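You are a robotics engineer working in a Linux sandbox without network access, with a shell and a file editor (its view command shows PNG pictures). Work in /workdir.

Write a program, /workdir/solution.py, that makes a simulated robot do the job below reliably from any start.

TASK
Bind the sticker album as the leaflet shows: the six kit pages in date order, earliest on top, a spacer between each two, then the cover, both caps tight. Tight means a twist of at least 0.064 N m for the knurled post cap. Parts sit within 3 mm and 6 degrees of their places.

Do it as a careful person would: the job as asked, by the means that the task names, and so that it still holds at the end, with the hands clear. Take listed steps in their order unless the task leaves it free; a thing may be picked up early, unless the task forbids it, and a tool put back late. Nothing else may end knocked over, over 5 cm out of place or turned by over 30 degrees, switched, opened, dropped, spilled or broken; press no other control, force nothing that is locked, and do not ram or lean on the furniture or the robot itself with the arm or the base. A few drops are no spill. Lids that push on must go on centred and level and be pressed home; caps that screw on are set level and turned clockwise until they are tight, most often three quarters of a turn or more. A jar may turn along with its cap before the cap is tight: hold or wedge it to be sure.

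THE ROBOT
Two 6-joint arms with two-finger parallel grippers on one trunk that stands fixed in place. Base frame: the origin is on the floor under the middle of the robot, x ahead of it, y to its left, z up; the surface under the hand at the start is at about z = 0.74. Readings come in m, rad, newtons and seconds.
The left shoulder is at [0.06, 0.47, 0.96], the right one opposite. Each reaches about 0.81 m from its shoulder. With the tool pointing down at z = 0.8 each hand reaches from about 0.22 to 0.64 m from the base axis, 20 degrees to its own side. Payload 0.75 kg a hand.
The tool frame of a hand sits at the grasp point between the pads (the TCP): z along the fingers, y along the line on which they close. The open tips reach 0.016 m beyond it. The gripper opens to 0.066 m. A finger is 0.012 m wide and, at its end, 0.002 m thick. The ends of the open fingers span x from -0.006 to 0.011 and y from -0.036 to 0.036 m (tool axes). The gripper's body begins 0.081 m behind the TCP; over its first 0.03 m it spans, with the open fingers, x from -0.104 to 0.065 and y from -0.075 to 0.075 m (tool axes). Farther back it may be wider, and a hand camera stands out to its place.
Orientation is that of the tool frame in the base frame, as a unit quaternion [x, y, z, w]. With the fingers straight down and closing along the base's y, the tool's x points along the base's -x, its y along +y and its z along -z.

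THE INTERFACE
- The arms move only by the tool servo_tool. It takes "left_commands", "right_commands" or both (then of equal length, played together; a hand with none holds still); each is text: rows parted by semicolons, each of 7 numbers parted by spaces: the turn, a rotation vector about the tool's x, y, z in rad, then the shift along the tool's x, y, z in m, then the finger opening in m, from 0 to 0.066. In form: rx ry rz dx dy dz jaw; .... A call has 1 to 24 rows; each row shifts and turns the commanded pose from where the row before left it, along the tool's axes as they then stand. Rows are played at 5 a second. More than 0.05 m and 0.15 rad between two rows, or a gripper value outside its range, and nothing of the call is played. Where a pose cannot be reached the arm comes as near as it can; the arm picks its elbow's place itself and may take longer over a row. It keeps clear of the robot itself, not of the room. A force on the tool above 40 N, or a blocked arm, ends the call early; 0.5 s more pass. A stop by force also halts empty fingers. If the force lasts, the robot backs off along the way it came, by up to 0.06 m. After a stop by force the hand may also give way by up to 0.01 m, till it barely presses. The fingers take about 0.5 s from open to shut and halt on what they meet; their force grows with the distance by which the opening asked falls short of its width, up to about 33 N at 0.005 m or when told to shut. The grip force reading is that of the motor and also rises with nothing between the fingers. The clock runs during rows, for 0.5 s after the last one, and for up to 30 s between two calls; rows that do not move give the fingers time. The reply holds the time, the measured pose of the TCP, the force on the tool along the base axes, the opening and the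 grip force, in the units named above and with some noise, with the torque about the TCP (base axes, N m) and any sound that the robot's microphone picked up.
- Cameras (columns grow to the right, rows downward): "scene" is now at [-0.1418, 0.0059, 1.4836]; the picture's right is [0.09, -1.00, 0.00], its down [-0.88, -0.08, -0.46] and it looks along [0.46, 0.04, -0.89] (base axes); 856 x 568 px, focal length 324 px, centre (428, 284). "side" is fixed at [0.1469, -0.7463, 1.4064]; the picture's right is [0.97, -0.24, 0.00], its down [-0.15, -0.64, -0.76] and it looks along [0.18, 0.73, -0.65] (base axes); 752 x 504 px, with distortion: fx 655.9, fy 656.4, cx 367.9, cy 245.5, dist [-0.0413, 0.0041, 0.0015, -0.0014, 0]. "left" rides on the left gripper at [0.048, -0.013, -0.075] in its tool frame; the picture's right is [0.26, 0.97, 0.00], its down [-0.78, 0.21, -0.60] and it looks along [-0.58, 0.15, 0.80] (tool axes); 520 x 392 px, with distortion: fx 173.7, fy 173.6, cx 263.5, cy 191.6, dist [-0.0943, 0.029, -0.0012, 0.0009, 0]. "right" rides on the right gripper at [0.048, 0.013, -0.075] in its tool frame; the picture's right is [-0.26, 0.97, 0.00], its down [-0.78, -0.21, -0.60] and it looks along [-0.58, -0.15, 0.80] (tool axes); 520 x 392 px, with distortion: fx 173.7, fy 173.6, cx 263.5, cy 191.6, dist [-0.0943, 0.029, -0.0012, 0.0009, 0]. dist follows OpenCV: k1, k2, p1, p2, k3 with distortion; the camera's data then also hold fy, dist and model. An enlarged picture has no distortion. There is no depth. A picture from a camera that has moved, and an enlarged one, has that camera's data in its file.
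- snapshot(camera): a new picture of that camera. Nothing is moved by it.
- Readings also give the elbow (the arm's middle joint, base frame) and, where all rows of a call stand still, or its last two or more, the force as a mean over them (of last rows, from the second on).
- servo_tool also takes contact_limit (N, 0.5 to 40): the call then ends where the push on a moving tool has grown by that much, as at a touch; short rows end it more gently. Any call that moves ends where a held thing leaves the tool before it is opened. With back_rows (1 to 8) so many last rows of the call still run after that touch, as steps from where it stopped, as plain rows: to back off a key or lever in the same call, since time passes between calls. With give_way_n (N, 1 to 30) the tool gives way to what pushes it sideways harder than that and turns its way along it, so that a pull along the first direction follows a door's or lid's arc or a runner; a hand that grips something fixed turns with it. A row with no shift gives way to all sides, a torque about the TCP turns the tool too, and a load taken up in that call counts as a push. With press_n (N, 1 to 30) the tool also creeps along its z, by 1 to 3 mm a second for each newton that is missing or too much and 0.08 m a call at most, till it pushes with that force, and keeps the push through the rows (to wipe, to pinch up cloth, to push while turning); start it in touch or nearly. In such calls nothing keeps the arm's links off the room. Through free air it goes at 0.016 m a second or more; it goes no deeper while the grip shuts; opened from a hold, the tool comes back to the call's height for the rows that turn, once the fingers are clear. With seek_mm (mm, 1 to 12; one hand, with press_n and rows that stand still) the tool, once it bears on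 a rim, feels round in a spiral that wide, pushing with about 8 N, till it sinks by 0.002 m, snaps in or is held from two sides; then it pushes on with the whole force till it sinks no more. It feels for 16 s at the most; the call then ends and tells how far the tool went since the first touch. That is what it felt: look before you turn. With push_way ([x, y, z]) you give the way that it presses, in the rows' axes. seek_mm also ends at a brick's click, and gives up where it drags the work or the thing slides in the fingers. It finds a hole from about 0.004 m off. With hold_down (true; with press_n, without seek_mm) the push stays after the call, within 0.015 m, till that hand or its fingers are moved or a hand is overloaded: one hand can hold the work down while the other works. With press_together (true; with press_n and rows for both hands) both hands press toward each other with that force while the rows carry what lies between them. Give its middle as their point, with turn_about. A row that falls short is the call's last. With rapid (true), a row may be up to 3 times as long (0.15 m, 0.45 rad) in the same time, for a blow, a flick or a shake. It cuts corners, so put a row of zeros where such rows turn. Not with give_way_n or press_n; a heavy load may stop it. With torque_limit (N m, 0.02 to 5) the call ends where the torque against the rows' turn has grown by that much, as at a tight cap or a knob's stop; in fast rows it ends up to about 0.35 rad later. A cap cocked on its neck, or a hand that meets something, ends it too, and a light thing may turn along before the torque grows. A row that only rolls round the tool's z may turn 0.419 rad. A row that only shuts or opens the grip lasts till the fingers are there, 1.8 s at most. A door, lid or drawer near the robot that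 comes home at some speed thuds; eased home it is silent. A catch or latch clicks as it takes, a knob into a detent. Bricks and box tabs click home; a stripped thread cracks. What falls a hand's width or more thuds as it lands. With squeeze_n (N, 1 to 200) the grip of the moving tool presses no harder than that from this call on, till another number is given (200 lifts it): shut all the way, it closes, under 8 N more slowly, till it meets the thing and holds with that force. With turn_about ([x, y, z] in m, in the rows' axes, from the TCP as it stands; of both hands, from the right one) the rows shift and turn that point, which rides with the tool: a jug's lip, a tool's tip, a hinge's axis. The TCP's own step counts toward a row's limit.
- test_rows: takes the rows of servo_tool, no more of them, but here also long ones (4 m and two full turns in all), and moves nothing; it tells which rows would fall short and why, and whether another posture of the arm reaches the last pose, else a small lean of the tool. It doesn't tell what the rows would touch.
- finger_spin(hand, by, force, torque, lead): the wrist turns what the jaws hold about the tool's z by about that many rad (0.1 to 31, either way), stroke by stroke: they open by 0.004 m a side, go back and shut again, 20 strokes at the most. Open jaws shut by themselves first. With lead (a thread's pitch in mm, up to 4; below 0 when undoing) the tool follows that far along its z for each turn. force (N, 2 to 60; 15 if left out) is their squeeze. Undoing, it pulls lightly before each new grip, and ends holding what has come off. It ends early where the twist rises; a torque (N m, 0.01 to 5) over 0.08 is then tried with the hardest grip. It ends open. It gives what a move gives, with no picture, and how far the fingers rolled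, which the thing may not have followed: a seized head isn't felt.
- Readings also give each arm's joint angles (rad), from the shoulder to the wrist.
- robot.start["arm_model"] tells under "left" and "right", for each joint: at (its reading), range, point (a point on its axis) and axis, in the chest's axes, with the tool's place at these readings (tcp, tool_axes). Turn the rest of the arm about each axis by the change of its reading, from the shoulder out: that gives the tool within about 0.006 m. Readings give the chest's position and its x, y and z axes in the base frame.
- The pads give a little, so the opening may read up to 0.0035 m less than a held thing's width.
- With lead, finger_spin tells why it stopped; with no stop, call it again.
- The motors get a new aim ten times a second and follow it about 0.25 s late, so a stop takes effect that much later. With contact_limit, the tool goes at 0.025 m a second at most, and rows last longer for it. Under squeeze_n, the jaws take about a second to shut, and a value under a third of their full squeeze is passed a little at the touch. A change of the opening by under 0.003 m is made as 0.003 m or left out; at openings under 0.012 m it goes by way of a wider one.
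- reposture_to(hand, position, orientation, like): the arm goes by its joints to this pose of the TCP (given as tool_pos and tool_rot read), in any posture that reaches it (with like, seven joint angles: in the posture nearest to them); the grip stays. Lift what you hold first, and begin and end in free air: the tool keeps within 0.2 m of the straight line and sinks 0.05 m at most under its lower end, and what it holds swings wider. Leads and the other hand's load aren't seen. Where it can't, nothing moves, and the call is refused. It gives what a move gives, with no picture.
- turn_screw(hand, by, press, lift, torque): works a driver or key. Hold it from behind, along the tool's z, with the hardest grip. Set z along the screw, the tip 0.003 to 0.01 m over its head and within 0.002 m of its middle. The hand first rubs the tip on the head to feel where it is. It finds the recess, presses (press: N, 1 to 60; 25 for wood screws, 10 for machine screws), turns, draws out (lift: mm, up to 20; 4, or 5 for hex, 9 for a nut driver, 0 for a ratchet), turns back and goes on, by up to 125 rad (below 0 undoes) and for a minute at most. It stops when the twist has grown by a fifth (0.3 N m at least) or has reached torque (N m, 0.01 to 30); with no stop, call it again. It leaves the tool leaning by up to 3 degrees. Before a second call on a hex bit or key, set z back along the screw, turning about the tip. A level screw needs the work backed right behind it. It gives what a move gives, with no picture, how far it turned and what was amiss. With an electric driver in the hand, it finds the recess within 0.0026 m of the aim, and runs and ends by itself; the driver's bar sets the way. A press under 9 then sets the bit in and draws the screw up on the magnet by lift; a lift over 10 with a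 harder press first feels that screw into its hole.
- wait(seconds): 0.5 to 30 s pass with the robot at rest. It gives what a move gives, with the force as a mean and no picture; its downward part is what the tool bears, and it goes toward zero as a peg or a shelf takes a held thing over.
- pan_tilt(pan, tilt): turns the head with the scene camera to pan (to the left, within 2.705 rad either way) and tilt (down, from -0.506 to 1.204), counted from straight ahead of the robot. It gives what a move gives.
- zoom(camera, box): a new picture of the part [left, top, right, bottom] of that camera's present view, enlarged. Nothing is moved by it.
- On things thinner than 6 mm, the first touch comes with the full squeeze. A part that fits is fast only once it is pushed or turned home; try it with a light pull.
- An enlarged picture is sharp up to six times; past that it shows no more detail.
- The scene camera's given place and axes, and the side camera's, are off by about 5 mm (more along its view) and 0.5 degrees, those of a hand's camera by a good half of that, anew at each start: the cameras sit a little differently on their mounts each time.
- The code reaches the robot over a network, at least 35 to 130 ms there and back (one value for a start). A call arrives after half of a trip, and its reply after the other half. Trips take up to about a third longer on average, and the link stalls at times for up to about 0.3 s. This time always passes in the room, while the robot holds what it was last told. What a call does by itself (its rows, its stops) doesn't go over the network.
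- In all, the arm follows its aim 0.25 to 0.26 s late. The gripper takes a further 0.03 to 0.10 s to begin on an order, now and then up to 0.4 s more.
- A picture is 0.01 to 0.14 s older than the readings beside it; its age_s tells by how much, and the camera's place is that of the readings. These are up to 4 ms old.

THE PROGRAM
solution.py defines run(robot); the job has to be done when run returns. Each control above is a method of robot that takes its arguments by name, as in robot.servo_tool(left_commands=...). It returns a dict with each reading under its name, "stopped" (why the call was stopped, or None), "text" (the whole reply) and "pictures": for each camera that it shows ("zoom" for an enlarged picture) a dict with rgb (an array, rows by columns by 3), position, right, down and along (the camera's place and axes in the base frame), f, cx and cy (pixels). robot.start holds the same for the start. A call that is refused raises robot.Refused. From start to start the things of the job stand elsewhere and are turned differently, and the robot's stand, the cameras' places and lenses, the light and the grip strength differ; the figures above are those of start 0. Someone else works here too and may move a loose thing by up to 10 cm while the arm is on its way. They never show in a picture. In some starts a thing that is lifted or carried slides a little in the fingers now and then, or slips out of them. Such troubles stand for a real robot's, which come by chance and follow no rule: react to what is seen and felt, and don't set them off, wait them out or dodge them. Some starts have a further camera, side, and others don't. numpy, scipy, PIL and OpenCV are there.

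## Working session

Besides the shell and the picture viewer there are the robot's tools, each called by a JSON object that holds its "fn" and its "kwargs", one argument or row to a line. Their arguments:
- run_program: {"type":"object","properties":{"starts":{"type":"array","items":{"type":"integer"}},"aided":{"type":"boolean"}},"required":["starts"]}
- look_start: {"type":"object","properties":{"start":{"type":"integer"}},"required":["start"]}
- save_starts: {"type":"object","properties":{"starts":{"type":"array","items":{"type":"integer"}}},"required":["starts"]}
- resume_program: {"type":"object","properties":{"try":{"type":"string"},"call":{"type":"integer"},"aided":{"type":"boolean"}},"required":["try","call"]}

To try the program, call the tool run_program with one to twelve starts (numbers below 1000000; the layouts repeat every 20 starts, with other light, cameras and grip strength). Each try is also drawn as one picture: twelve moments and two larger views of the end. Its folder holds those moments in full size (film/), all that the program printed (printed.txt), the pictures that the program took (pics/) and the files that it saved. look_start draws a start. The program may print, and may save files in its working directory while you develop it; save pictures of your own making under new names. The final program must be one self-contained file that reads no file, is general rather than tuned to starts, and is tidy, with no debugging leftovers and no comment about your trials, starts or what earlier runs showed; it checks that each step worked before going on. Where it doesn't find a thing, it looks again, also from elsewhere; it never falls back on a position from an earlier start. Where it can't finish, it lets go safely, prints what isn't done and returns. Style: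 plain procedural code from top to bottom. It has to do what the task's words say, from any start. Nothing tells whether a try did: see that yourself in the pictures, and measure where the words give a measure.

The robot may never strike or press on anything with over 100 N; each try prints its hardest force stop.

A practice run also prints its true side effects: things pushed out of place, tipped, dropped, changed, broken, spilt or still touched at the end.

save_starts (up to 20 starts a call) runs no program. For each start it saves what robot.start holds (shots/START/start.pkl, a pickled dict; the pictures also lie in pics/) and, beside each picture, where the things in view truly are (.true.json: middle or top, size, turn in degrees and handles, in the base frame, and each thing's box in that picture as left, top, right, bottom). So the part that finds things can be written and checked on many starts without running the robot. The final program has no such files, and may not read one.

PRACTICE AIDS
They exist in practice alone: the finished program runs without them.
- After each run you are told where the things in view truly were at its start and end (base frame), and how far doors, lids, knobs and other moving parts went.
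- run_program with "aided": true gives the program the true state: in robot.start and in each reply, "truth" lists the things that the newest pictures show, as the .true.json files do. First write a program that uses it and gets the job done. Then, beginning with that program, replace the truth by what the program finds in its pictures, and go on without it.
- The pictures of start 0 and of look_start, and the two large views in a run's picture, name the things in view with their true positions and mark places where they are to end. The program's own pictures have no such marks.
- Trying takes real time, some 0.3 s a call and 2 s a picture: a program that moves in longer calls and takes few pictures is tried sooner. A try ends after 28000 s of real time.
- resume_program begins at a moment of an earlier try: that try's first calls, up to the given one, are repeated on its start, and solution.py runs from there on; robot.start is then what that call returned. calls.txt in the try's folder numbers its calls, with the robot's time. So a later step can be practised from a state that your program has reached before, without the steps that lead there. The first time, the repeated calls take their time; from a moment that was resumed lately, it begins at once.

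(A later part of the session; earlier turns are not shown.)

{"fn": "run_program", "kwargs": {
  "starts": [3100,3102,3201,3204,3205,3210,3214,3203,3207,3213,3217,3219],
  "aided": true
}}

```text
start 3100: the program ran to its end; ended at 281 s after 191 calls; force stops 0; side effects: none; picture: runs/047_start3100/film.png
truly, at the start (base frame, m): green winter kit page middle [0.441, 0.2, 0.759], turned -90.0 degrees; spacer strip middle [0.29, 0.28, 0.758], turned -90.0 degrees; purple moon kit page middle [0.441, -0.24, 0.759], turned -90.0 degrees; spacer strip middle [0.29, 0.19, 0.758], turned -90.0 degrees; orange pumpkin kit page middle [0.441, 0.024, 0.759], turned -90.0 degrees; spacer strip middle [0.29, 0.1, 0.758], turned -90.0 degrees; brown acorn kit page middle [0.441, 0.288, 0.759], turned -90.0 degrees; spacer strip middle [0.29, -0.23, 0.758], turned -90.0 degrees; blue school kit page middle [0.441, -0.328, 0.759], turned -90.0 degrees; spacer strip middle [0.29, -0.32, 0.758], turned -90.0 degrees; red apple kit page middle [0.441, 0.112, 0.759], turned -90.0 degrees; album front cover middle [0.447, -0.152, 0.757], turned -90.0 degrees; knurled post cap middle [0.285, -0.029, 0.756], turned 90.0 degrees; knurled post cap middle [0.285, -0.099, 0.756], turned 90.0 degrees; album board middle [0.39, -0.02, 0.748], turned -90.0 degrees; album back cover middle [0.44, -0.064, 0.769], turned -90.0 degrees
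truly, at the end (base frame, m): green winter kit page middle [0.441, 0.2, 0.759], turned -90.0 degrees; spacer strip middle [0.29, 0.28, 0.758], turned -90.0 degrees; purple moon kit page middle [0.441, -0.24, 0.759], turned -90.0 degrees; spacer strip middle [0.29, 0.19, 0.758], turned -90.0 degrees; orange pumpkin kit page middle [0.441, 0.024, 0.759], turned -90.0 degrees; spacer strip middle [0.29, 0.1, 0.758], turned -90.0 degrees; brown acorn kit page middle [0.441, 0.288, 0.759], turned -90.0 degrees; spacer strip middle [0.519, -0.063, 0.753], turned -89.0 degrees; blue school kit page middle [0.441, -0.328, 0.759], turned -90.0 degrees; spacer strip middle [0.519, -0.064, 0.756], turned -90.0 degrees; red apple kit page middle [0.441, 0.112, 0.759], turned -90.0 degrees; album front cover middle [0.447, -0.152, 0.757], turned -90.0 degrees; knurled post cap middle [0.285, -0.029, 0.756], turned 90.0 degrees; knurled post cap middle [0.285, -0.099, 0.756], turned 90.0 degrees
0 ! mode spacer
30 ! dropping spacer 4 0.15
84 ! recovered spacer
102 ! dropping spacer 2 0.34
191 ! recovered spacer

start 3102: the program ran to its end; ended at 232 s after 154 calls; force stops 0; side effects: none; picture: runs/047_start3102/film.png
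truly, at the start (base frame, m): green winter kit page middle [0.491, 0.3, 0.759], turned -90.0 degrees; spacer strip middle [0.34, 0.38, 0.758], turned -90.0 degrees; purple moon kit page middle [0.491, -0.14, 0.759], turned -90.0 degrees; spacer strip middle [0.34, 0.29, 0.758], turned -90.0 degrees; orange pumpkin kit page middle [0.491, 0.124, 0.759], turned -90.0 degrees; spacer strip middle [0.34, 0.2, 0.758], turned -90.0 degrees; brown acorn kit page middle [0.491, 0.388, 0.759], turned -90.0 degrees; spacer strip middle [0.34, -0.13, 0.758], turned -90.0 degrees; blue school kit page middle [0.491, -0.228, 0.759], turned -90.0 degrees; spacer strip middle [0.34, -0.22, 0.758], turned -90.0 degrees; red apple kit page middle [0.491, 0.212, 0.759], turned -90.0 degrees; album front cover middle [0.497, -0.052, 0.757], turned -90.0 degrees; knurled post cap middle [0.335, 0.071, 0.756], turned 90.0 degrees; knurled post cap middle [0.335, 0.015, 0.756], turned -111.0 degrees; album board middle [0.44, 0.08, 0.748], turned -90.0 degrees; album back cover middle [0.49, 0.036, 0.769], turned -90.0 degrees
truly, at the end (base frame, m): green winter kit page middle [0.491, 0.3, 0.759], turned -90.0 degrees; spacer strip middle [0.34, 0.38, 0.758], turned -90.0 degrees; purple moon kit page middle [0.491, -0.14, 0.759], turned -90.0 degrees; spacer strip middle [0.34, 0.29, 0.758], turned -90.0 degrees; orange pumpkin kit page middle [0.491, 0.124, 0.759], turned -90.0 degrees; spacer strip middle [0.569, 0.037, 0.753], turned -90.0 degrees; brown acorn kit page middle [0.491, 0.388, 0.759], turned -90.0 degrees; spacer strip middle [0.34, -0.13, 0.758], turned -90.0 degrees; blue school kit page middle [0.491, -0.228, 0.759], turned -90.0 degrees; spacer strip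 middle [0.34, -0.22, 0.758], turned -90.0 degrees; red apple kit page middle [0.491, 0.212, 0.759], turned -90.0 degrees; album front cover middle [0.497, -0.052, 0.757], turned -90.0 degrees; knurled post cap middle [0.335, 0.071, 0.756], turned 90.0 degrees; knurled post cap middle [0.335, 0.015, 0.756], turned -111.0 degrees
0 ! mode spacer
35 ! dropping spacer 3 0.64
154 ! recovered spacer

start 3201: the program ran to its end; ended at 381 s after 160 calls; force stops 0; side effects: none; picture: runs/047_start3201/film.png
truly, at the start (base frame, m): green winter kit page middle [0.441, 0.15, 0.759], turned -90.0 degrees; spacer strip middle [0.29, 0.23, 0.758], turned -90.0 degrees; purple moon kit page middle [0.441, -0.29, 0.759], turned -90.0 degrees; spacer strip middle [0.29, 0.14, 0.758], turned -90.0 degrees; orange pumpkin kit page middle [0.441, -0.026, 0.759], turned -90.0 degrees; spacer strip middle [0.29, 0.05, 0.758], turned -90.0 degrees; brown acorn kit page middle [0.441, 0.238, 0.759], turned -90.0 degrees; spacer strip middle [0.29, -0.28, 0.758], turned -90.0 degrees; blue school kit page middle [0.441, -0.378, 0.759], turned -90.0 degrees; spacer strip middle [0.29, -0.37, 0.758], turned -90.0 degrees; red apple kit page middle [0.441, 0.062, 0.759], turned -90.0 degrees; album front cover middle [0.447, -0.202, 0.757], turned -90.0 degrees; knurled post cap middle [0.285, -0.079, 0.756], turned 90.0 degrees; knurled post cap middle [0.285, -0.149, 0.756], turned 90.0 degrees; album back cover middle [0.44, -0.114, 0.769], turned -90.0 degrees; album board middle [0.39, -0.07, 0.748], turned -90.0 degrees
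truly, at the end (base frame, m): green winter kit page middle [0.441, 0.15, 0.759], turned -90.0 degrees; spacer strip middle [0.29, 0.23, 0.758], turned -90.0 degrees; purple moon kit page middle [0.441, -0.29, 0.759], turned -90.0 degrees; spacer strip middle [0.29, 0.14, 0.758], turned -90.0 degrees; orange pumpkin kit page middle [0.441, -0.026, 0.759], turned -90.0 degrees; spacer strip middle [0.29, 0.05, 0.758], turned -90.0 degrees; brown acorn kit page middle [0.441, 0.238, 0.759], turned -90.0 degrees; spacer strip middle [0.29, -0.28, 0.758], turned -90.0 degrees; blue school kit page middle [0.441, -0.378, 0.759], turned -90.0 degrees; spacer strip middle [0.29, -0.37, 0.758], turned -90.0 degrees; red apple kit page middle [0.441, 0.062, 0.759], turned -90.0 degrees; album front cover middle [0.447, -0.114, 0.754], turned -90.0 degrees; knurled post cap middle [0.285, -0.079, 0.756], turned 90.0 degrees; knurled post cap middle [0.285, -0.149, 0.756], turned 90.0 degrees
0 ! mode cap
160 ! FAILED the cover could not be put on the posts

start 3204: the program ran to its end; ended at 207 s after 133 calls; force stops 0; side effects: none; picture: runs/047_start3204/film.png
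truly, at the start (base frame, m): green winter kit page middle [0.441, 0.2, 0.759], turned -90.0 degrees; spacer strip middle [0.29, 0.28, 0.758], turned -90.0 degrees; purple moon kit page middle [0.441, -0.24, 0.759], turned -90.0 degrees; spacer strip middle [0.29, 0.19, 0.758], turned -90.0 degrees; orange pumpkin kit page middle [0.441, 0.024, 0.759], turned -90.0 degrees; spacer strip middle [0.29, 0.1, 0.758], turned -90.0 degrees; brown acorn kit page middle [0.441, 0.288, 0.759], turned -90.0 degrees; spacer strip middle [0.29, -0.23, 0.758], turned -90.0 degrees; blue school kit page middle [0.441, -0.328, 0.759], turned -90.0 degrees; spacer strip middle [0.29, -0.32, 0.758], turned -90.0 degrees; red apple kit page middle [0.441, 0.112, 0.759], turned -90.0 degrees; album front cover middle [0.447, -0.152, 0.757], turned -90.0 degrees; knurled post cap middle [0.285, -0.029, 0.756], turned 90.0 degrees; knurled post cap middle [0.285, -0.099, 0.756], turned 90.0 degrees; album board middle [0.39, -0.02, 0.748], turned -90.0 degrees; album back cover middle [0.44, -0.064, 0.769], turned -90.0 degrees
truly, at the end (base frame, m): green winter kit page middle [0.441, 0.2, 0.759], turned -90.0 degrees; spacer strip middle [0.29, 0.28, 0.758], turned -90.0 degrees; purple moon kit page middle [0.441, -0.24, 0.759], turned -90.0 degrees; spacer strip middle [0.29, 0.19, 0.758], turned -90.0 degrees; orange pumpkin kit page middle [0.441, 0.024, 0.759], turned -90.0 degrees; spacer strip middle [0.29, 0.1, 0.758], turned -90.0 degrees; brown acorn kit page middle [0.441, 0.288, 0.759], turned -90.0 degrees; spacer strip middle [0.29, -0.23, 0.758], turned -90.0 degrees; blue school kit page middle [0.441, -0.328, 0.759], turned -90.0 degrees; spacer strip middle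 [0.29, -0.32, 0.758], turned -90.0 degrees; red apple kit page middle [0.441, 0.112, 0.759], turned -90.0 degrees; album front cover middle [0.447, -0.065, 0.754], turned -90.0 degrees; knurled post cap middle [0.285, -0.029, 0.756], turned 90.0 degrees; knurled post cap middle [0.285, -0.099, 0.756], turned 90.0 degrees
0 ! mode cap
131 ! FAILED the cover is not at its place on the posts and does not lie about either

start 3205: the program ran to its end; ended at 268 s after 203 calls; force stops 0; side effects: none; picture: runs/047_start3205/film.png
truly, at the start (base frame, m): green winter kit page middle [0.441, 0.2, 0.759], turned -90.0 degrees; spacer strip middle [0.29, 0.28, 0.758], turned -90.0 degrees; purple moon kit page middle [0.441, -0.24, 0.759], turned -90.0 degrees; spacer strip middle [0.29, 0.19, 0.758], turned -90.0 degrees; orange pumpkin kit page middle [0.441, 0.024, 0.759], turned -90.0 degrees; spacer strip middle [0.29, 0.1, 0.758], turned -90.0 degrees; brown acorn kit page middle [0.441, 0.288, 0.759], turned -90.0 degrees; spacer strip middle [0.29, -0.23, 0.758], turned -90.0 degrees; blue school kit page middle [0.441, -0.328, 0.759], turned -90.0 degrees; spacer strip middle [0.29, -0.32, 0.758], turned -90.0 degrees; red apple kit page middle [0.441, 0.112, 0.759], turned -90.0 degrees; album front cover middle [0.447, -0.152, 0.757], turned -90.0 degrees; knurled post cap middle [0.285, -0.029, 0.756], turned 90.0 degrees; knurled post cap middle [0.284, -0.107, 0.756], turned -166.0 degrees; album board middle [0.39, -0.02, 0.748], turned -90.0 degrees; album back cover middle [0.44, -0.064, 0.769], turned -90.0 degrees
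truly, at the end (base frame, m): green winter kit page middle [0.441, 0.2, 0.759], turned -90.0 degrees; spacer strip middle [0.29, 0.28, 0.758], turned -90.0 degrees; purple moon kit page middle [0.441, -0.24, 0.759], turned -90.0 degrees; spacer strip middle [0.29, 0.19, 0.758], turned -90.0 degrees; orange pumpkin kit page middle [0.441, 0.024, 0.759], turned -90.0 degrees; spacer strip middle [0.29, 0.1, 0.758], turned -90.0 degrees; brown acorn kit page middle [0.441, 0.288, 0.759], turned -90.0 degrees; spacer strip middle [0.29, -0.23, 0.758], turned -90.0 degrees; blue school kit page middle [0.441, -0.328, 0.759], turned -90.0 degrees; spacer strip middle [0.29, -0.32, 0.758], turned -90.0 degrees; red apple kit page middle [0.441, 0.112, 0.759], turned -90.0 degrees; album front cover middle [0.447, -0.064, 0.754], turned -90.0 degrees; knurled post cap middle [0.325, -0.033, 0.756], turned 81.0 degrees; knurled post cap middle [0.519, -0.045, 0.791], turned -122.0 degrees
0 ! mode cap
117 ! dropping cap 0 0.44
201 ! recovered cap

start 3210: the program ran to its end; ended at 196 s after 120 calls; force stops 0; side effects: none; picture: runs/047_start3210/film.png
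truly, at the start (base frame, m): green winter kit page middle [0.491, 0.15, 0.759], turned -90.0 degrees; spacer strip middle [0.34, 0.23, 0.758], turned -90.0 degrees; purple moon kit page middle [0.491, -0.29, 0.759], turned -90.0 degrees; spacer strip middle [0.34, 0.14, 0.758], turned -90.0 degrees; orange pumpkin kit page middle [0.491, -0.026, 0.759], turned -90.0 degrees; spacer strip middle [0.34, 0.05, 0.758], turned -90.0 degrees; brown acorn kit page middle [0.491, 0.238, 0.759], turned -90.0 degrees; spacer strip middle [0.34, -0.28, 0.758], turned -90.0 degrees; blue school kit page middle [0.491, -0.378, 0.759], turned -90.0 degrees; spacer strip middle [0.34, -0.37, 0.758], turned -90.0 degrees; red apple kit page middle [0.491, 0.062, 0.759], turned -90.0 degrees; album front cover middle [0.497, -0.202, 0.757], turned -90.0 degrees; knurled post cap middle [0.353, -0.085, 0.756], turned -48.0 degrees; knurled post cap middle [0.335, -0.149, 0.756], turned 90.0 degrees; album back cover middle [0.49, -0.114, 0.769], turned -90.0 degrees; album board middle [0.44, -0.07, 0.748], turned -90.0 degrees
truly, at the end (base frame, m): green winter kit page middle [0.491, 0.15, 0.759], turned -90.0 degrees; spacer strip middle [0.34, 0.23, 0.758], turned -90.0 degrees; purple moon kit page middle [0.491, -0.29, 0.759], turned -90.0 degrees; spacer strip middle [0.34, 0.14, 0.758], turned -90.0 degrees; orange pumpkin kit page middle [0.491, -0.026, 0.759], turned -90.0 degrees; spacer strip middle [0.34, 0.05, 0.758], turned -90.0 degrees; brown acorn kit page middle [0.491, 0.238, 0.759], turned -90.0 degrees; spacer strip middle [0.34, -0.28, 0.758], turned -90.0 degrees; blue school kit page middle [0.491, -0.378, 0.759], turned -90.0 degrees; spacer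 strip middle [0.34, -0.37, 0.758], turned -90.0 degrees; red apple kit page middle [0.491, 0.062, 0.759], turned -90.0 degrees; album front cover middle [0.496, -0.115, 0.754], turned -90.0 degrees; knurled post cap middle [0.353, -0.085, 0.756], turned -48.0 degrees; knurled post cap middle [0.335, -0.149, 0.756], turned 90.0 degrees
0 ! mode cap
118 ! FAILED the cover is not at its place on the posts and does not lie about either

start 3214: the program ran to its end; ended at 219 s after 142 calls; force stops 0; side effects: none; picture: runs/047_start3214/film.png
truly, at the start (base frame, m): green winter kit page middle [0.491, 0.25, 0.759], turned -90.0 degrees; spacer strip middle [0.34, 0.33, 0.758], turned -90.0 degrees; purple moon kit page middle [0.491, -0.19, 0.759], turned -90.0 degrees; spacer strip middle [0.34, 0.24, 0.758], turned -90.0 degrees; orange pumpkin kit page middle [0.491, 0.074, 0.759], turned -90.0 degrees; spacer strip middle [0.34, 0.15, 0.758], turned -90.0 degrees; brown acorn kit page middle [0.491, 0.338, 0.759], turned -90.0 degrees; spacer strip middle [0.34, -0.18, 0.758], turned -90.0 degrees; blue school kit page middle [0.491, -0.278, 0.759], turned -90.0 degrees; spacer strip middle [0.34, -0.27, 0.758], turned -90.0 degrees; red apple kit page middle [0.491, 0.162, 0.759], turned -90.0 degrees; album front cover middle [0.497, -0.102, 0.757], turned -90.0 degrees; knurled post cap middle [0.364, 0.012, 0.756], turned -49.0 degrees; knurled post cap middle [0.349, -0.05, 0.756], turned -134.0 degrees; album board middle [0.44, 0.03, 0.748], turned -90.0 degrees; album back cover middle [0.49, -0.014, 0.769], turned -90.0 degrees
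truly, at the end (base frame, m): green winter kit page middle [0.491, 0.25, 0.759], turned -90.0 degrees; spacer strip middle [0.34, 0.33, 0.758], turned -90.0 degrees; purple moon kit page middle [0.491, -0.19, 0.759], turned -90.0 degrees; spacer strip middle [0.34, 0.24, 0.758], turned -90.0 degrees; orange pumpkin kit page middle [0.491, 0.074, 0.759], turned -90.0 degrees; spacer strip middle [0.34, 0.15, 0.758], turned -90.0 degrees; brown acorn kit page middle [0.491, 0.338, 0.759], turned -90.0 degrees; spacer strip middle [0.34, -0.18, 0.758], turned -90.0 degrees; blue school kit page middle [0.491, -0.278, 0.759], turned -90.0 degrees; spacer strip middle [0.34, -0.27, 0.758], turned -90.0 degrees; red apple kit page middle [0.491, 0.162, 0.759], turned -90.0 degrees; album front cover middle [0.497, -0.015, 0.754], turned -89.0 degrees; knurled post cap middle [0.364, 0.012, 0.756], turned -49.0 degrees; knurled post cap middle [0.349, -0.05, 0.756], turned -134.0 degrees
0 ! mode cap
139 ! FAILED the cover is not at its place on the posts and does not lie about either

start 3203: the program ran to its end; ended at 231 s after 158 calls; force stops 0; side effects: none; picture: runs/047_start3203/film.png
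truly, at the start (base frame, m): green winter kit page middle [0.441, 0.3, 0.759], turned -90.0 degrees; spacer strip middle [0.29, 0.38, 0.758], turned -90.0 degrees; purple moon kit page middle [0.441, -0.14, 0.759], turned -90.0 degrees; spacer strip middle [0.29, 0.29, 0.758], turned -90.0 degrees; orange pumpkin kit page middle [0.441, 0.124, 0.759], turned -90.0 degrees; spacer strip middle [0.29, 0.2, 0.758], turned -90.0 degrees; brown acorn kit page middle [0.441, 0.388, 0.759], turned -90.0 degrees; spacer strip middle [0.29, -0.13, 0.758], turned -90.0 degrees; blue school kit page middle [0.441, -0.228, 0.759], turned -90.0 degrees; spacer strip middle [0.29, -0.22, 0.758], turned -90.0 degrees; red apple kit page middle [0.441, 0.212, 0.759], turned -90.0 degrees; album front cover middle [0.447, -0.052, 0.757], turned -90.0 degrees; knurled post cap middle [0.285, 0.071, 0.756], turned 90.0 degrees; knurled post cap middle [0.285, 0.001, 0.756], turned 90.0 degrees; album back cover middle [0.44, 0.036, 0.769], turned -90.0 degrees; album board middle [0.39, 0.08, 0.748], turned -90.0 degrees
truly, at the end (base frame, m): green winter kit page middle [0.441, 0.3, 0.759], turned -90.0 degrees; spacer strip middle [0.29, 0.38, 0.758], turned -90.0 degrees; purple moon kit page middle [0.441, -0.14, 0.759], turned -90.0 degrees; spacer strip middle [0.29, 0.29, 0.758], turned -90.0 degrees; orange pumpkin kit page middle [0.441, 0.124, 0.759], turned -90.0 degrees; spacer strip middle [0.29, 0.2, 0.758], turned -90.0 degrees; brown acorn kit page middle [0.441, 0.388, 0.759], turned -90.0 degrees; spacer strip middle [0.29, -0.13, 0.758], turned -90.0 degrees; blue school kit page middle [0.441, -0.228, 0.759], turned -90.0 degrees; spacer strip middle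 [0.29, -0.22, 0.758], turned -90.0 degrees; red apple kit page middle [0.441, 0.212, 0.759], turned -90.0 degrees; album front cover middle [0.447, 0.037, 0.754], turned -89.0 degrees; knurled post cap middle [0.285, 0.071, 0.756], turned 90.0 degrees; knurled post cap middle [0.285, 0.001, 0.756], turned 90.0 degrees
0 ! mode cap
158 ! FAILED the cover could not be put on the posts

start 3207: the program ran to its end; ended at 292 s after 195 calls; force stops 0; side effects: none; picture: runs/047_start3207/film.png
truly, at the start (base frame, m): green winter kit page middle [0.441, 0.2, 0.759], turned -90.0 degrees; spacer strip middle [0.29, 0.28, 0.758], turned -90.0 degrees; purple moon kit page middle [0.441, -0.24, 0.759], turned -90.0 degrees; spacer strip middle [0.29, 0.19, 0.758], turned -90.0 degrees; orange pumpkin kit page middle [0.441, 0.024, 0.759], turned -90.0 degrees; spacer strip middle [0.29, 0.1, 0.758], turned -90.0 degrees; brown acorn kit page middle [0.441, 0.288, 0.759], turned -90.0 degrees; spacer strip middle [0.29, -0.23, 0.758], turned -90.0 degrees; blue school kit page middle [0.441, -0.328, 0.759], turned -90.0 degrees; spacer strip middle [0.29, -0.32, 0.758], turned -90.0 degrees; red apple kit page middle [0.441, 0.112, 0.759], turned -90.0 degrees; album front cover middle [0.447, -0.152, 0.757], turned -90.0 degrees; knurled post cap middle [0.285, -0.029, 0.756], turned 90.0 degrees; knurled post cap middle [0.284, -0.089, 0.756], turned 75.0 degrees; album back cover middle [0.44, -0.064, 0.769], turned -90.0 degrees; album board middle [0.39, -0.02, 0.748], turned -90.0 degrees
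truly, at the end (base frame, m): green winter kit page middle [0.441, -0.063, 0.754], turned -90.0 degrees; spacer strip middle [0.29, 0.28, 0.758], turned -90.0 degrees; purple moon kit page middle [0.437, -0.214, 0.758], turned -93.0 degrees; spacer strip middle [0.29, 0.19, 0.758], turned -90.0 degrees; orange pumpkin kit page middle [0.441, 0.024, 0.759], turned -90.0 degrees; spacer strip middle [0.29, 0.1, 0.758], turned -90.0 degrees; brown acorn kit page middle [0.441, 0.288, 0.759], turned -90.0 degrees; spacer strip middle [0.519, -0.064, 0.755], turned -90.0 degrees; blue school kit page middle [0.441, -0.328, 0.759], turned -90.0 degrees; spacer strip middle [0.29, -0.32, 0.758], turned -90.0 degrees; red apple kit page middle [0.441, 0.112, 0.759], turned -90.0 degrees; album front cover middle [0.445, -0.153, 0.757], turned -90.0 degrees; knurled post cap middle [0.285, -0.029, 0.756], turned 90.0 degrees; knurled post cap middle [0.284, -0.089, 0.756], turned 75.0 degrees
0 ! mode page
64 ! recovered green
77 ! dropping spacer 3 0.43
123 ! recovered spacer
136 ! dropping purple 0.33
195 ! FAILED the purple could not be put on the posts

start 3213: the program ran to its end; ended at 200 s after 170 calls; force stops 0; side effects: none; picture: runs/047_start3213/film.png
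truly, at the start (base frame, m): green winter kit page middle [0.441, 0.2, 0.759], turned -90.0 degrees; spacer strip middle [0.29, 0.28, 0.758], turned -90.0 degrees; purple moon kit page middle [0.441, -0.24, 0.759], turned -90.0 degrees; spacer strip middle [0.29, 0.19, 0.758], turned -90.0 degrees; orange pumpkin kit page middle [0.441, 0.024, 0.759], turned -90.0 degrees; spacer strip middle [0.29, 0.1, 0.758], turned -90.0 degrees; brown acorn kit page middle [0.441, 0.288, 0.759], turned -90.0 degrees; spacer strip middle [0.29, -0.23, 0.758], turned -90.0 degrees; blue school kit page middle [0.441, -0.328, 0.759], turned -90.0 degrees; spacer strip middle [0.29, -0.32, 0.758], turned -90.0 degrees; red apple kit page middle [0.441, 0.112, 0.759], turned -90.0 degrees; album front cover middle [0.447, -0.152, 0.757], turned -90.0 degrees; knurled post cap middle [0.282, -0.012, 0.756], turned 10.0 degrees; knurled post cap middle [0.285, -0.099, 0.756], turned 90.0 degrees; album back cover middle [0.44, -0.064, 0.769], turned -90.0 degrees; album board middle [0.39, -0.02, 0.748], turned -90.0 degrees
truly, at the end (base frame, m): green winter kit page middle [0.237, 0.047, 0.751], turned 0.0 degrees; spacer strip middle [0.29, 0.28, 0.758], turned -90.0 degrees; purple moon kit page middle [0.441, -0.24, 0.759], turned -90.0 degrees; spacer strip middle [0.29, 0.19, 0.758], turned -90.0 degrees; orange pumpkin kit page middle [0.441, 0.024, 0.759], turned -90.0 degrees; spacer strip middle [0.29, 0.1, 0.758], turned -90.0 degrees; brown acorn kit page middle [0.441, 0.288, 0.759], turned -90.0 degrees; spacer strip middle [0.29, -0.23, 0.758], turned -90.0 degrees; blue school kit page middle [0.441, -0.328, 0.759], turned -90.0 degrees; spacer strip middle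 [0.29, -0.32, 0.758], turned -90.0 degrees; red apple kit page middle [0.441, 0.112, 0.759], turned -90.0 degrees; album front cover middle [0.447, -0.152, 0.757], turned -90.0 degrees; knurled post cap middle [0.282, -0.012, 0.756], turned 10.0 degrees; knurled post cap middle [0.285, -0.099, 0.756], turned 90.0 degrees; album board middle [0.39, -0.02, 0.748], turned -90.0 degrees; album back cover middle [0.44, -0.064, 0.769], turned -90.0 degrees
0 ! mode page
35 ! refused
40 ! refused
51 ! refused
56 ! refused
61 ! refused
66 ! refused
71 ! refused
82 ! refused
87 ! refused
92 ! refused
97 ! refused
102 ! refused
113 ! refused
118 ! refused
123 ! refused
128 ! refused
133 ! refused
144 ! refused
149 ! refused
154 ! refused
159 ! refused
164 ! refused
170 ! FAILED the green could not be put on the posts

start 3217: the program ran to its end; ended at 220 s after 165 calls; force stops 0; side effects: none; picture: runs/047_start3217/film.png
truly, at the start (base frame, m): green winter kit page middle [0.491, 0.25, 0.759], turned -90.0 degrees; spacer strip middle [0.34, 0.33, 0.758], turned -90.0 degrees; purple moon kit page middle [0.491, -0.19, 0.759], turned -90.0 degrees; spacer strip middle [0.34, 0.24, 0.758], turned -90.0 degrees; orange pumpkin kit page middle [0.491, 0.074, 0.759], turned -90.0 degrees; spacer strip middle [0.34, 0.15, 0.758], turned -90.0 degrees; brown acorn kit page middle [0.491, 0.338, 0.759], turned -90.0 degrees; spacer strip middle [0.34, -0.18, 0.758], turned -90.0 degrees; blue school kit page middle [0.491, -0.278, 0.759], turned -90.0 degrees; spacer strip middle [0.34, -0.27, 0.758], turned -90.0 degrees; red apple kit page middle [0.491, 0.162, 0.759], turned -90.0 degrees; album front cover middle [0.497, -0.102, 0.757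], turned -90.0 degrees; knurled post cap middle [0.354, 0.037, 0.756], turned -107.0 degrees; knurled post cap middle [0.335, -0.049, 0.756], turned 90.0 degrees; album board middle [0.44, 0.03, 0.748], turned -90.0 degrees; album back cover middle [0.49, -0.014, 0.769], turned -90.0 degrees
truly, at the end (base frame, m): green winter kit page middle [0.492, -0.014, 0.754], turned -90.0 degrees; spacer strip middle [0.34, 0.33, 0.758], turned -90.0 degrees; purple moon kit page middle [0.491, -0.19, 0.759], turned -90.0 degrees; spacer strip middle [0.34, 0.24, 0.758], turned -90.0 degrees; orange pumpkin kit page middle [0.491, 0.074, 0.759], turned -90.0 degrees; spacer strip middle [0.34, 0.15, 0.758], turned -90.0 degrees; brown acorn kit page middle [0.491, 0.338, 0.759], turned -90.0 degrees; spacer strip middle [0.569, -0.014, 0.755], turned -90.0 degrees; blue school kit page middle [0.491, -0.278, 0.759], turned -90.0 degrees; spacer strip middle [0.34, -0.27, 0.758], turned -90.0 degrees; red apple kit page middle [0.491, 0.162, 0.759], turned -90.0 degrees; album front cover middle [0.498, -0.098, 0.757], turned -85.0 degrees; knurled post cap middle [0.354, 0.037, 0.756], turned -107.0 degrees; knurled post cap middle [0.335, -0.049, 0.756], turned 90.0 degrees
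0 ! mode page
58 ! recovered green
76 ! dropping spacer 3 0.49
165 ! recovered spacer

start 3219: the program ran to its end; ended at 224 s after 150 calls; force stops 0; side effects: none; picture: runs/047_start3219/film.png
truly, at the start (base frame, m): green winter kit page middle [0.441, 0.15, 0.759], turned -90.0 degrees; spacer strip middle [0.29, 0.23, 0.758], turned -90.0 degrees; purple moon kit page middle [0.441, -0.29, 0.759], turned -90.0 degrees; spacer strip middle [0.29, 0.14, 0.758], turned -90.0 degrees; orange pumpkin kit page middle [0.441, -0.026, 0.759], turned -90.0 degrees; spacer strip middle [0.29, 0.05, 0.758], turned -90.0 degrees; brown acorn kit page middle [0.441, 0.238, 0.759], turned -90.0 degrees; spacer strip middle [0.29, -0.28, 0.758], turned -90.0 degrees; blue school kit page middle [0.441, -0.378, 0.759], turned -90.0 degrees; spacer strip middle [0.29, -0.37, 0.758], turned -90.0 degrees; red apple kit page middle [0.441, 0.062, 0.759], turned -90.0 degrees; album front cover middle [0.447, -0.202, 0.757], turned -90.0 degrees; knurled post cap middle [0.285, -0.079, 0.756], turned 90.0 degrees; knurled post cap middle [0.285, -0.149, 0.756], turned 90.0 degrees; album back cover middle [0.44, -0.114, 0.769], turned -90.0 degrees; album board middle [0.39, -0.07, 0.748], turned -90.0 degrees
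truly, at the end (base frame, m): green winter kit page middle [0.441, -0.113, 0.754], turned -90.0 degrees; spacer strip middle [0.29, 0.23, 0.758], turned -90.0 degrees; purple moon kit page middle [0.441, -0.29, 0.759], turned -90.0 degrees; spacer strip middle [0.29, 0.14, 0.758], turned -90.0 degrees; orange pumpkin kit page middle [0.441, -0.026, 0.759], turned -90.0 degrees; spacer strip middle [0.519, -0.114, 0.755], turned -90.0 degrees; brown acorn kit page middle [0.441, 0.238, 0.759], turned -90.0 degrees; spacer strip middle [0.29, -0.28, 0.758], turned -90.0 degrees; blue school kit page middle [0.441, -0.378, 0.759], turned -90.0 degrees; spacer strip middle [0.29, -0.37, 0.758], turned -90.0 degrees; red apple kit page middle [0.441, 0.062, 0.759], turned -90.0 degrees; album front cover middle [0.447, -0.202, 0.757], turned -90.0 degrees; knurled post cap middle [0.285, -0.079, 0.756], turned 90.0 degrees; knurled post cap middle [0.285, -0.149, 0.756], turned 90.0 degrees
0 ! mode page
86 ! recovered green
99 ! dropping spacer 2 0.20
150 ! recovered spacer
```

```bash
cd /workdir; grep -v "look \|cap score\|refused" runs/047_start3213/debug.txt | sed -E 's/spacer [0-9] \[[^;]*;//g' | cut -c1-330 | head -60; grep -h SEATED runs/047_start32{01,04,10,14,03,05}/debug.txt | head -30;  grep -h "SEATED cover" runs/04[23]*/debug.txt
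```

```text
   0 ! mode page
   6 left tips 18 [ 2.7  -2.02 16.82] [-0.11  0.02  0.33]
  12 right tips 18 [ 4.08  0.08 16.92] [-0.03  0.01 -0.18]
  16   parts cover [ 129. -132.    8.] [0. 0. 0.];      orange [129.  44.   8.] [-0.  0.  0.]; red [129. 132.   8.] [-0.  0.  0.]; brown [129. 308.   8.] [-0.  0.  0.]; green [129. 220.   8.] [-0.  0.  0.]; blue [ 129. -308.    8.] [0. 0. 0.]; purple [ 129. -220.    8.] [0. 0. 0.]; cap 0 [-108.    8.    0.] [0. 0. 0.]; cap 1 [-1
  16 [13 s, real 69] PLAN green left cost 17.2 x -70 pitch 0 (array([-0.15,  0.15,  0.  ]), 90)
  24   lying green 1.00 [ 0.1  0.   0.4 -0.2 -0.5  0. ] 0.0
  24   over [ 0.5 -1.2 10.9 -0.1  0.3  0.2]
  25   sunk [-0.8  0.1  0.6  0.2  0.1 -0. ] extra 0.0 [ 1.9 -1.  -0.1]
  26   width 55.4
  29   grip 1.00 [-0.   0.6  0.7 -0.2 -0.5  0.5]
  33   grip 1.00 [-0. -0. -0. -0.  0.  0.]
  38   grip 1.00 [ 0. -0.  0. -0.  0.  0.]
  42   sunk [-1.3 -1.9  0.6 -0.2  0.1 -0.4] extra 0.0 [-1.   2.4  1.2]
  47   parts cover [ 129. -132.    8.] [ 0.  0. -0.];      orange [129.  44.   8.] [-0.  0. -0.]; red [129. 132.   8.] [-0.  0.  0.]; brown [129. 308.   8.] [-0.  0.  0.]; purple [ 129. -220.    8.] [0. 0. 0.]; blue [ 129. -308.    8.] [0. 0. 0.]; green [-152.  145.   -0.] [ 0.  0. 90.]; cap 0 [-104.  -80.    0.] [0. 0. 0.]; cap
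  47 [60 s, real 185] PLAN green right cost 2.2 x -70 pitch 0 direct yaws 90 -0 d 559
  54   lying green 1.00 [-0.3 -0.1  0.6  0.4  0.  -0. ] 0.0
  54   over [ 9.2 -1.3 22.2 -0.7 -1.1  0.7]
  59   lying green 1.00 [ 0.  -0.   0.4  0.2 -0.   0. ] 0.0
  59   over [ 6.3  2.6 27.   0.9 -0.9  0.9]
  64   lying green 1.00 [-0.2  0.1  0.5  0.4  0.1  0. ] 0.0
  64   over [ 8.6  2.1 29.3  0.6 -1.2  0.9]
  69   lying green 0.98 [0.1 0.3 1.  0.5 0.2 0.1] 0.0
  69   over [ 8.  -0.2 26.5 -0.2 -0.8  0.9]
  74   lying green 1.00 [-0.  -0.3  0.   0.4  0.1 -0.1] 0.0
  74   over [ 6.7 -0.7 26.  -0.2 -0.5  0.7]
  78   parts cover [ 129. -132.    8.] [0. 0. 0.];      red [129. 132.   8.] [-0.  0.  0.]; brown [129. 308.   8.] [-0.  0.  0.]; blue [ 129. -308.    8.] [0. 0. 0.]; purple [ 129. -220.    8.] [0. 0. 0.]; orange [129.  44.   8.] [-0.  0. -0.]; green [-152.  145.   -0.] [ 0.  0. 90.]; cap 0 [-104.  -80.    0.] [0. 0. 0.]; cap 1 
  78 [97 s, real 282] PLAN green right cost 5.4 x -70 pitch 0 direct yaws 90 -0 d 561
  85   lying green 1.00 [-0.3 -0.   0.7  0.4  0.1  0. ] 0.0
  85   over [ 8.6 -0.5 30.1  0.1 -1.   0.5]
  90   lying green 1.00 [0.  0.  0.4 0.3 0.1 0. ] 0.0
  90   over [ 8.  -0.4 27.3 -0.2 -1.3  1.3]
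  95   lying green 1.00 [-0.1 -0.   0.4  0.4  0.1 -0. ] 0.0
  95   over [ 7.   0.8 27.6  0.1 -1.   0.6]
 100   lying green 1.00 [0.  0.1 0.5 0.3 0.1 0. ] 0.0
 100   over [ 6.6  0.6 27.5  0.1 -0.6  0.7]
 105   lying green 0.98 [ 0.   0.2  1.   0.6  0.1 -0. ] 0.0
 105   over [ 6.4 -2.4 22.6 -0.3 -0.9  0.9]
 109   parts cover [ 129. -132.    8.] [ 0.  0. -0.];      red [129. 132.   8.] [-0.  0.  0.]; brown [129. 308.   8.] [-0.  0.  0.]; blue [ 129. -308.    8.] [0. 0. 0.]; purple [ 129. -220.    8.] [ 0. -0.  0.]; orange [129.  44.   8.] [-0.  0. -0.]; green [-152.  145.   -0.] [ 0.  0. 90.]; cap 0 [-104.  -80.    0.] [0. 0. 0.]; 
 109 [133 s, real 387] PLAN green right cost 8.7 x -70 pitch 0 direct yaws 90 -0 d 561
 116   lying green 1.00 [-0.3  0.   0.6  0.4  0.1 -0. ] 0.0
 116   over [ 7.6 -0.1 27.7  0.1 -0.9  0.7]
 121   lying green 1.00 [-0.1 -0.1  0.5  0.3  0.1  0.1] 0.0
 121   over [ 7.   0.3 26.4  0.1 -1.   0.9]
 126   lying green 1.00 [ 0.1  0.1  0.2  0.4  0.1 -0. ] 0.0
 126   over [ 4.8  1.4 26.4  0.4 -0.7  0.6]
 131   lying green 1.00 [-0.1 -0.   0.7  0.4  0.1  0. ] 0.0
 131   over [ 6.5  1.1 24.2  0.6 -0.9  0.8]
 136   lying green 1.00 [ 0.1 -0.   0.6  0.5  0.1 -0. ] 0.0
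 136   over [ 7.   2.3 26.3  0.7 -0.9  0.8]
 140   parts cover [ 129. -132.    8.] [ 0.  0. -0.];   green [-152.  145.   -0.] [ 0.  0. 90.]; cap 0 [-108.    8.    0.] [0. 0. 0.]; cap 1 [-103.  -79.    0.] [0. 0. 0.]
 140 [169 s, real 458] PLAN green right cost 11.9 x -70 pitch 0 direct yaws 90 -0 d 561
 147   lying green 1.00 [-0.3 -0.2  0.8  0.5  0.1  0.2] 0.0
 147   over [-81.9  22.6  84.7   3.9  -1.8  17.2]
 152   lying green 1.00 [ 0.   0.2  0.3  0.2  0.2 -0. ] 0.0
 152   over [-83.3  31.3  84.1   4.1  -1.2  17.3]
 157   lying green 1.00 [ 0.  -0.1  0.3  0.3 -0.  -0.1] 0.0
 157   over [-67.8  37.9  84.3   4.9  -1.3  15.1]
 162   lying green 1.00 [0.1 0.1 0.3 0.3 0.1 0. ] 0.0
 162   over [-52.3  35.6  84.    3.7  -1.6  13.9]
 167   lying green 1.00 [-0.1  0.1  0.4  0.6 -0.2  0.1] 0.0
  58 SEATED cover 1.00 [ 0.   0.3  3.5  0.3 -0.6  0.2]
  78 SEATED cover 1.00 [ 0.   0.2  3.6  0.5 -0.6  0.2]
  98 SEATED cover 1.00 [ 0.  -0.3  2.8  0.1 -0.3  0.2]
  63 SEATED cover 1.00 [ 0.  -0.3  3.3  0.1 -0.6  0.3]
  83 SEATED cover 1.00 [ 0.  -0.3  3.1  0.3 -0.5  0.4]
 103 SEATED cover 1.00 [ 0.  -0.3  3.4  0.2 -0.7  0.2]
  50 SEATED cover 1.00 [ 0.   0.6  3.1 -0.  -0.6  0.3]
  70 SEATED cover 1.00 [ 0.  -1.3  2.2  0.2 -0.6  0. ]
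  90 SEATED cover 1.00 [ 0.  -0.1  3.3  0.4 -0.6  0.3]
  71 SEATED cover 1.00 [ 0.  -0.2  2.7  0.3 -0.7  0.1]
  91 SEATED cover 1.00 [ 0.  -0.3  2.7  0.3 -0.7  0.1]
 111 SEATED cover 1.00 [ 0.  -0.7  2.3 -0.3 -0.4  0.3]
  68 SEATED cover 1.00 [ 0.   1.1  2.8  0.1 -0.8  0.6]
  57 SEATED cover 1.00 [ 0.   0.4  2.9  0.1 -0.4  0.2]
  77 SEATED cover 1.00 [ 0.   0.5  2.9  0.1 -0.4  0.2]
  97 SEATED cover 1.00 [ 0.  -0.9  1.8  0.  -0.6 -0.2]
 624 SEATED cover 1.00 [ 0.   0.3 -0.3 -0.1  0.3  0. ]
 679 SEATED cover 1.00 [ 0.   0.2  0.4 -0.1  0.4 -0.2]
 643 SEATED cover 1.00 [ 0.  -1.1 -0.3 -0.1  0.4 -0.4]
 820 SEATED cover 1.00 [ 0.  -1.1 -0.2  0.1  0.3 -0. ]
 625 SEATED cover 1.00 [ 0.  -0.7 -0.8  0.3  0.9 -0.1]
 823 SEATED cover 1.00 [0.  0.  0.1 0.1 0.2 0. ]
 678 SEATED cover 1.00 [0.  0.3 0.  0.  0.4 0.4]
 776 SEATED cover 1.00 [ 0.   0.2 -0.   0.   0.   0.4]
 906 SEATED cover 1.00 [-0.   0.  -0.2 -0.1  0.3 -0.1]
 675 SEATED cover 1.00 [ 0.  -0.7  0.3  0.1  0.3 -0.4]
```

```bash
cd /workdir; grep -v "cap score" runs/047_start3207/debug.txt | awk '$1>=136' | sed -E 's/spacer [0-9] \[[^;]*;//g' | cut -c1-330 | head -60
```

```text
 136 ! dropping purple 0.33
 142 SEATED purple 1.00 [ 0.  -0.1 -3.7  0.3  0.  -0.3]
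 144   parts cover [ 129. -132.    8.] [-0. -0.  0.];     orange [129.  44.   8.] [-0.  0.  0.]; red [129. 132.   8.] [-0.  0.  0.]; brown [129. 308.   8.] [-0.  0.  0.]; blue [ 129. -308.    8.] [0. 0. 0.]; purple [ 127. -199.    5.] [-11.  -1.  -3.]; cap 0 [-105.   -9.    0.] [0. 0. 0.]; cap 1 [-105.  -70.    0.] [0. 0. 0.]
 146   parts cover [ 129. -132.    8.] [-0. -0.  0.];     orange [129.  44.   8.] [-0.  0.  0.]; red [129. 132.   8.] [-0.  0.  0.]; brown [129. 308.   8.] [-0.  0.  0.]; blue [ 129. -308.    8.] [0. 0. 0.]; purple [ 127. -199.    5.] [-11.  -1.  -3.]; cap 0 [-105.   -9.    0.] [0. 0. 0.]; cap 1 [-103.  -70.    0.] [0. 0. 0.]
 146 [184 s, real 495] PLAN purple right cost 80.3 x -70 pitch 9 direct yaws -4 -0 d 543
 148   look right 0.57 False ((0, 0), [(81, 68), (57, 36)]) moved [-0.2 -0.4 -0.1  0.1  0.   0.1] sd [0.14 0.14 0.07 0.06 0.09 0.03]
 152   look right 0.49 False ((0, 0), [(53, 36), (43, 24)]) moved [-0.4  0.3  0.1  0.1 -0.1  0.1] sd [0.18 0.1  0.13 0.07 0.1  0.08]
 153   lying purple 1.00 [-2.   0.8  2.8 -0.6 -0.  -0.1] 0.0
 153   over [ 1.8  0.1 15.2  0.9  0.3  0. ]
 157   parts cover [ 129. -132.    8.] [-0. -0.  0.];     orange [129.  44.   8.] [-0.  0.  0.]; red [129. 132.   8.] [-0.  0.  0.]; brown [129. 308.   8.] [-0.  0.  0.]; blue [ 129. -308.    8.] [0. 0. 0.]; purple [ 127. -199.    5.] [-11.  -1.  -3.]; cap 0 [-105.   -9.    0.] [0. 0. 0.]; cap 1 [-104.  -70.    0.] [0. 0. 0.]
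 157 [218 s, real 539] PLAN purple right cost 83.5 x -70 pitch 9 direct yaws -4 -0 d 543
 159   look right 0.60 False ((0, 0), [(80, 68), (56, 37)]) moved [ 0.2 -0.1 -0.4 -0.1  0.   0. ] sd [0.14 0.14 0.07 0.06 0.09 0.03]
 163   look right 0.46 False ((0, 0), [(51, 35), (42, 22)]) moved [-0.2  0.   0.5  0.1 -0.1  0.1] sd [0.22 0.11 0.2  0.1  0.1  0.11]
 164   lying purple 1.00 [-2.   0.8  2.7 -0.6 -0.1 -0. ] 0.0
 164   over [ 1.5 -0.5 15.6  0.6 -0.1  0. ]
 168   parts cover [ 129. -132.    8.] [-0. -0.  0.];     orange [129.  44.   8.] [-0.  0.  0.]; red [129. 132.   8.] [-0.  0.  0.]; brown [129. 308.   8.] [-0.  0.  0.]; blue [ 129. -308.    8.] [0. 0. 0.]; purple [ 127. -199.    5.] [-11.  -1.  -3.]; cap 0 [-105.   -9.    0.] [0. 0. 0.]; cap 1 [-105.  -70.    0.] [0. 0. 0.]
 168 [242 s, real 573] PLAN purple right cost 86.7 x -70 pitch 9 direct yaws -4 -0 d 543
 170   look right 0.56 False ((0, 0), [(81, 66), (57, 35)]) moved [-0.   0.1 -0.3 -0.1  0.1 -0. ] sd [0.15 0.15 0.08 0.07 0.1  0.04]
 174   look right 0.45 False ((0, 0), [(50, 35), (43, 22)]) moved [ 0.  -0.   0.2  0.1 -0.1  0. ] sd [0.19 0.11 0.14 0.07 0.1  0.09]
 175   lying purple 1.00 [-2.   0.6  2.7 -0.6 -0.1 -0.1] 0.0
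 175   over [ 1.5 -0.  14.9  0.5  0.   0.1]
 179   parts cover [ 129. -132.    8.] [-0. -0.  0.];     orange [129.  44.   8.] [-0.  0.  0.]; red [129. 132.   8.] [-0.  0.  0.]; brown [129. 308.   8.] [-0.  0.  0.]; blue [ 129. -308.    8.] [0. 0. 0.]; purple [ 127. -199.    5.] [-11.  -1.  -3.]; cap 0 [-105.   -9.    0.] [0. 0. 0.]; cap 1 [-105.  -70.    0.] [0. 0. 0.]
 179 [265 s, real 604] PLAN purple right cost 89.9 x -70 pitch 9 direct yaws -4 -0 d 543
 181   look right 0.56 False ((0, 0), [(81, 66), (57, 35)]) moved [-0.1 -0.2 -0.1 -0.  -0.  -0. ] sd [0.15 0.15 0.08 0.06 0.1  0.04]
 185   look right 0.50 False ((0, 0), [(50, 35), (42, 24)]) moved [-0.1  0.1  0.1  0.1 -0.1  0.1] sd [0.22 0.11 0.2  0.1  0.1  0.11]
 186   lying purple 1.00 [-2.   0.8  2.8 -0.7 -0.2 -0.1] 0.0
 186   over [ 2.5 -0.4 15.8  1.   0.  -0.1]
 190   look right 0.50 False ((0, 0), [(50, 37), (42, 24)]) moved [-0.1 -0.1  0.4  0.  -0.1  0.1] sd [0.17 0.09 0.12 0.07 0.09 0.08]
 191   lying purple 1.00 [-0.   0.1 -0.1  0.   0.1  0. ] 0.0
 191   over [ 0.3  0.6 11.8 -0.1 -0.5  0.2]
 195   parts cover [ 127. -134.    8.] [ 0. -0. -0.];     orange [129.  44.   8.] [-0.  0.  0.]; red [129. 132.   8.] [-0.  0.  0.]; brown [129. 308.   8.] [-0.  0.  0.]; blue [ 129. -308.    8.] [0. 0. 0.]; purple [ 127. -199.    5.] [-11.  -1.  -3.]; cap 0 [-105.   -9.    0.] [0. 0. 0.]; cap 1 [-105.  -70.    0.] [0. 0. 0.]
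 195 ! FAILED the purple could not be put on the posts
END sim 292 real 644
```

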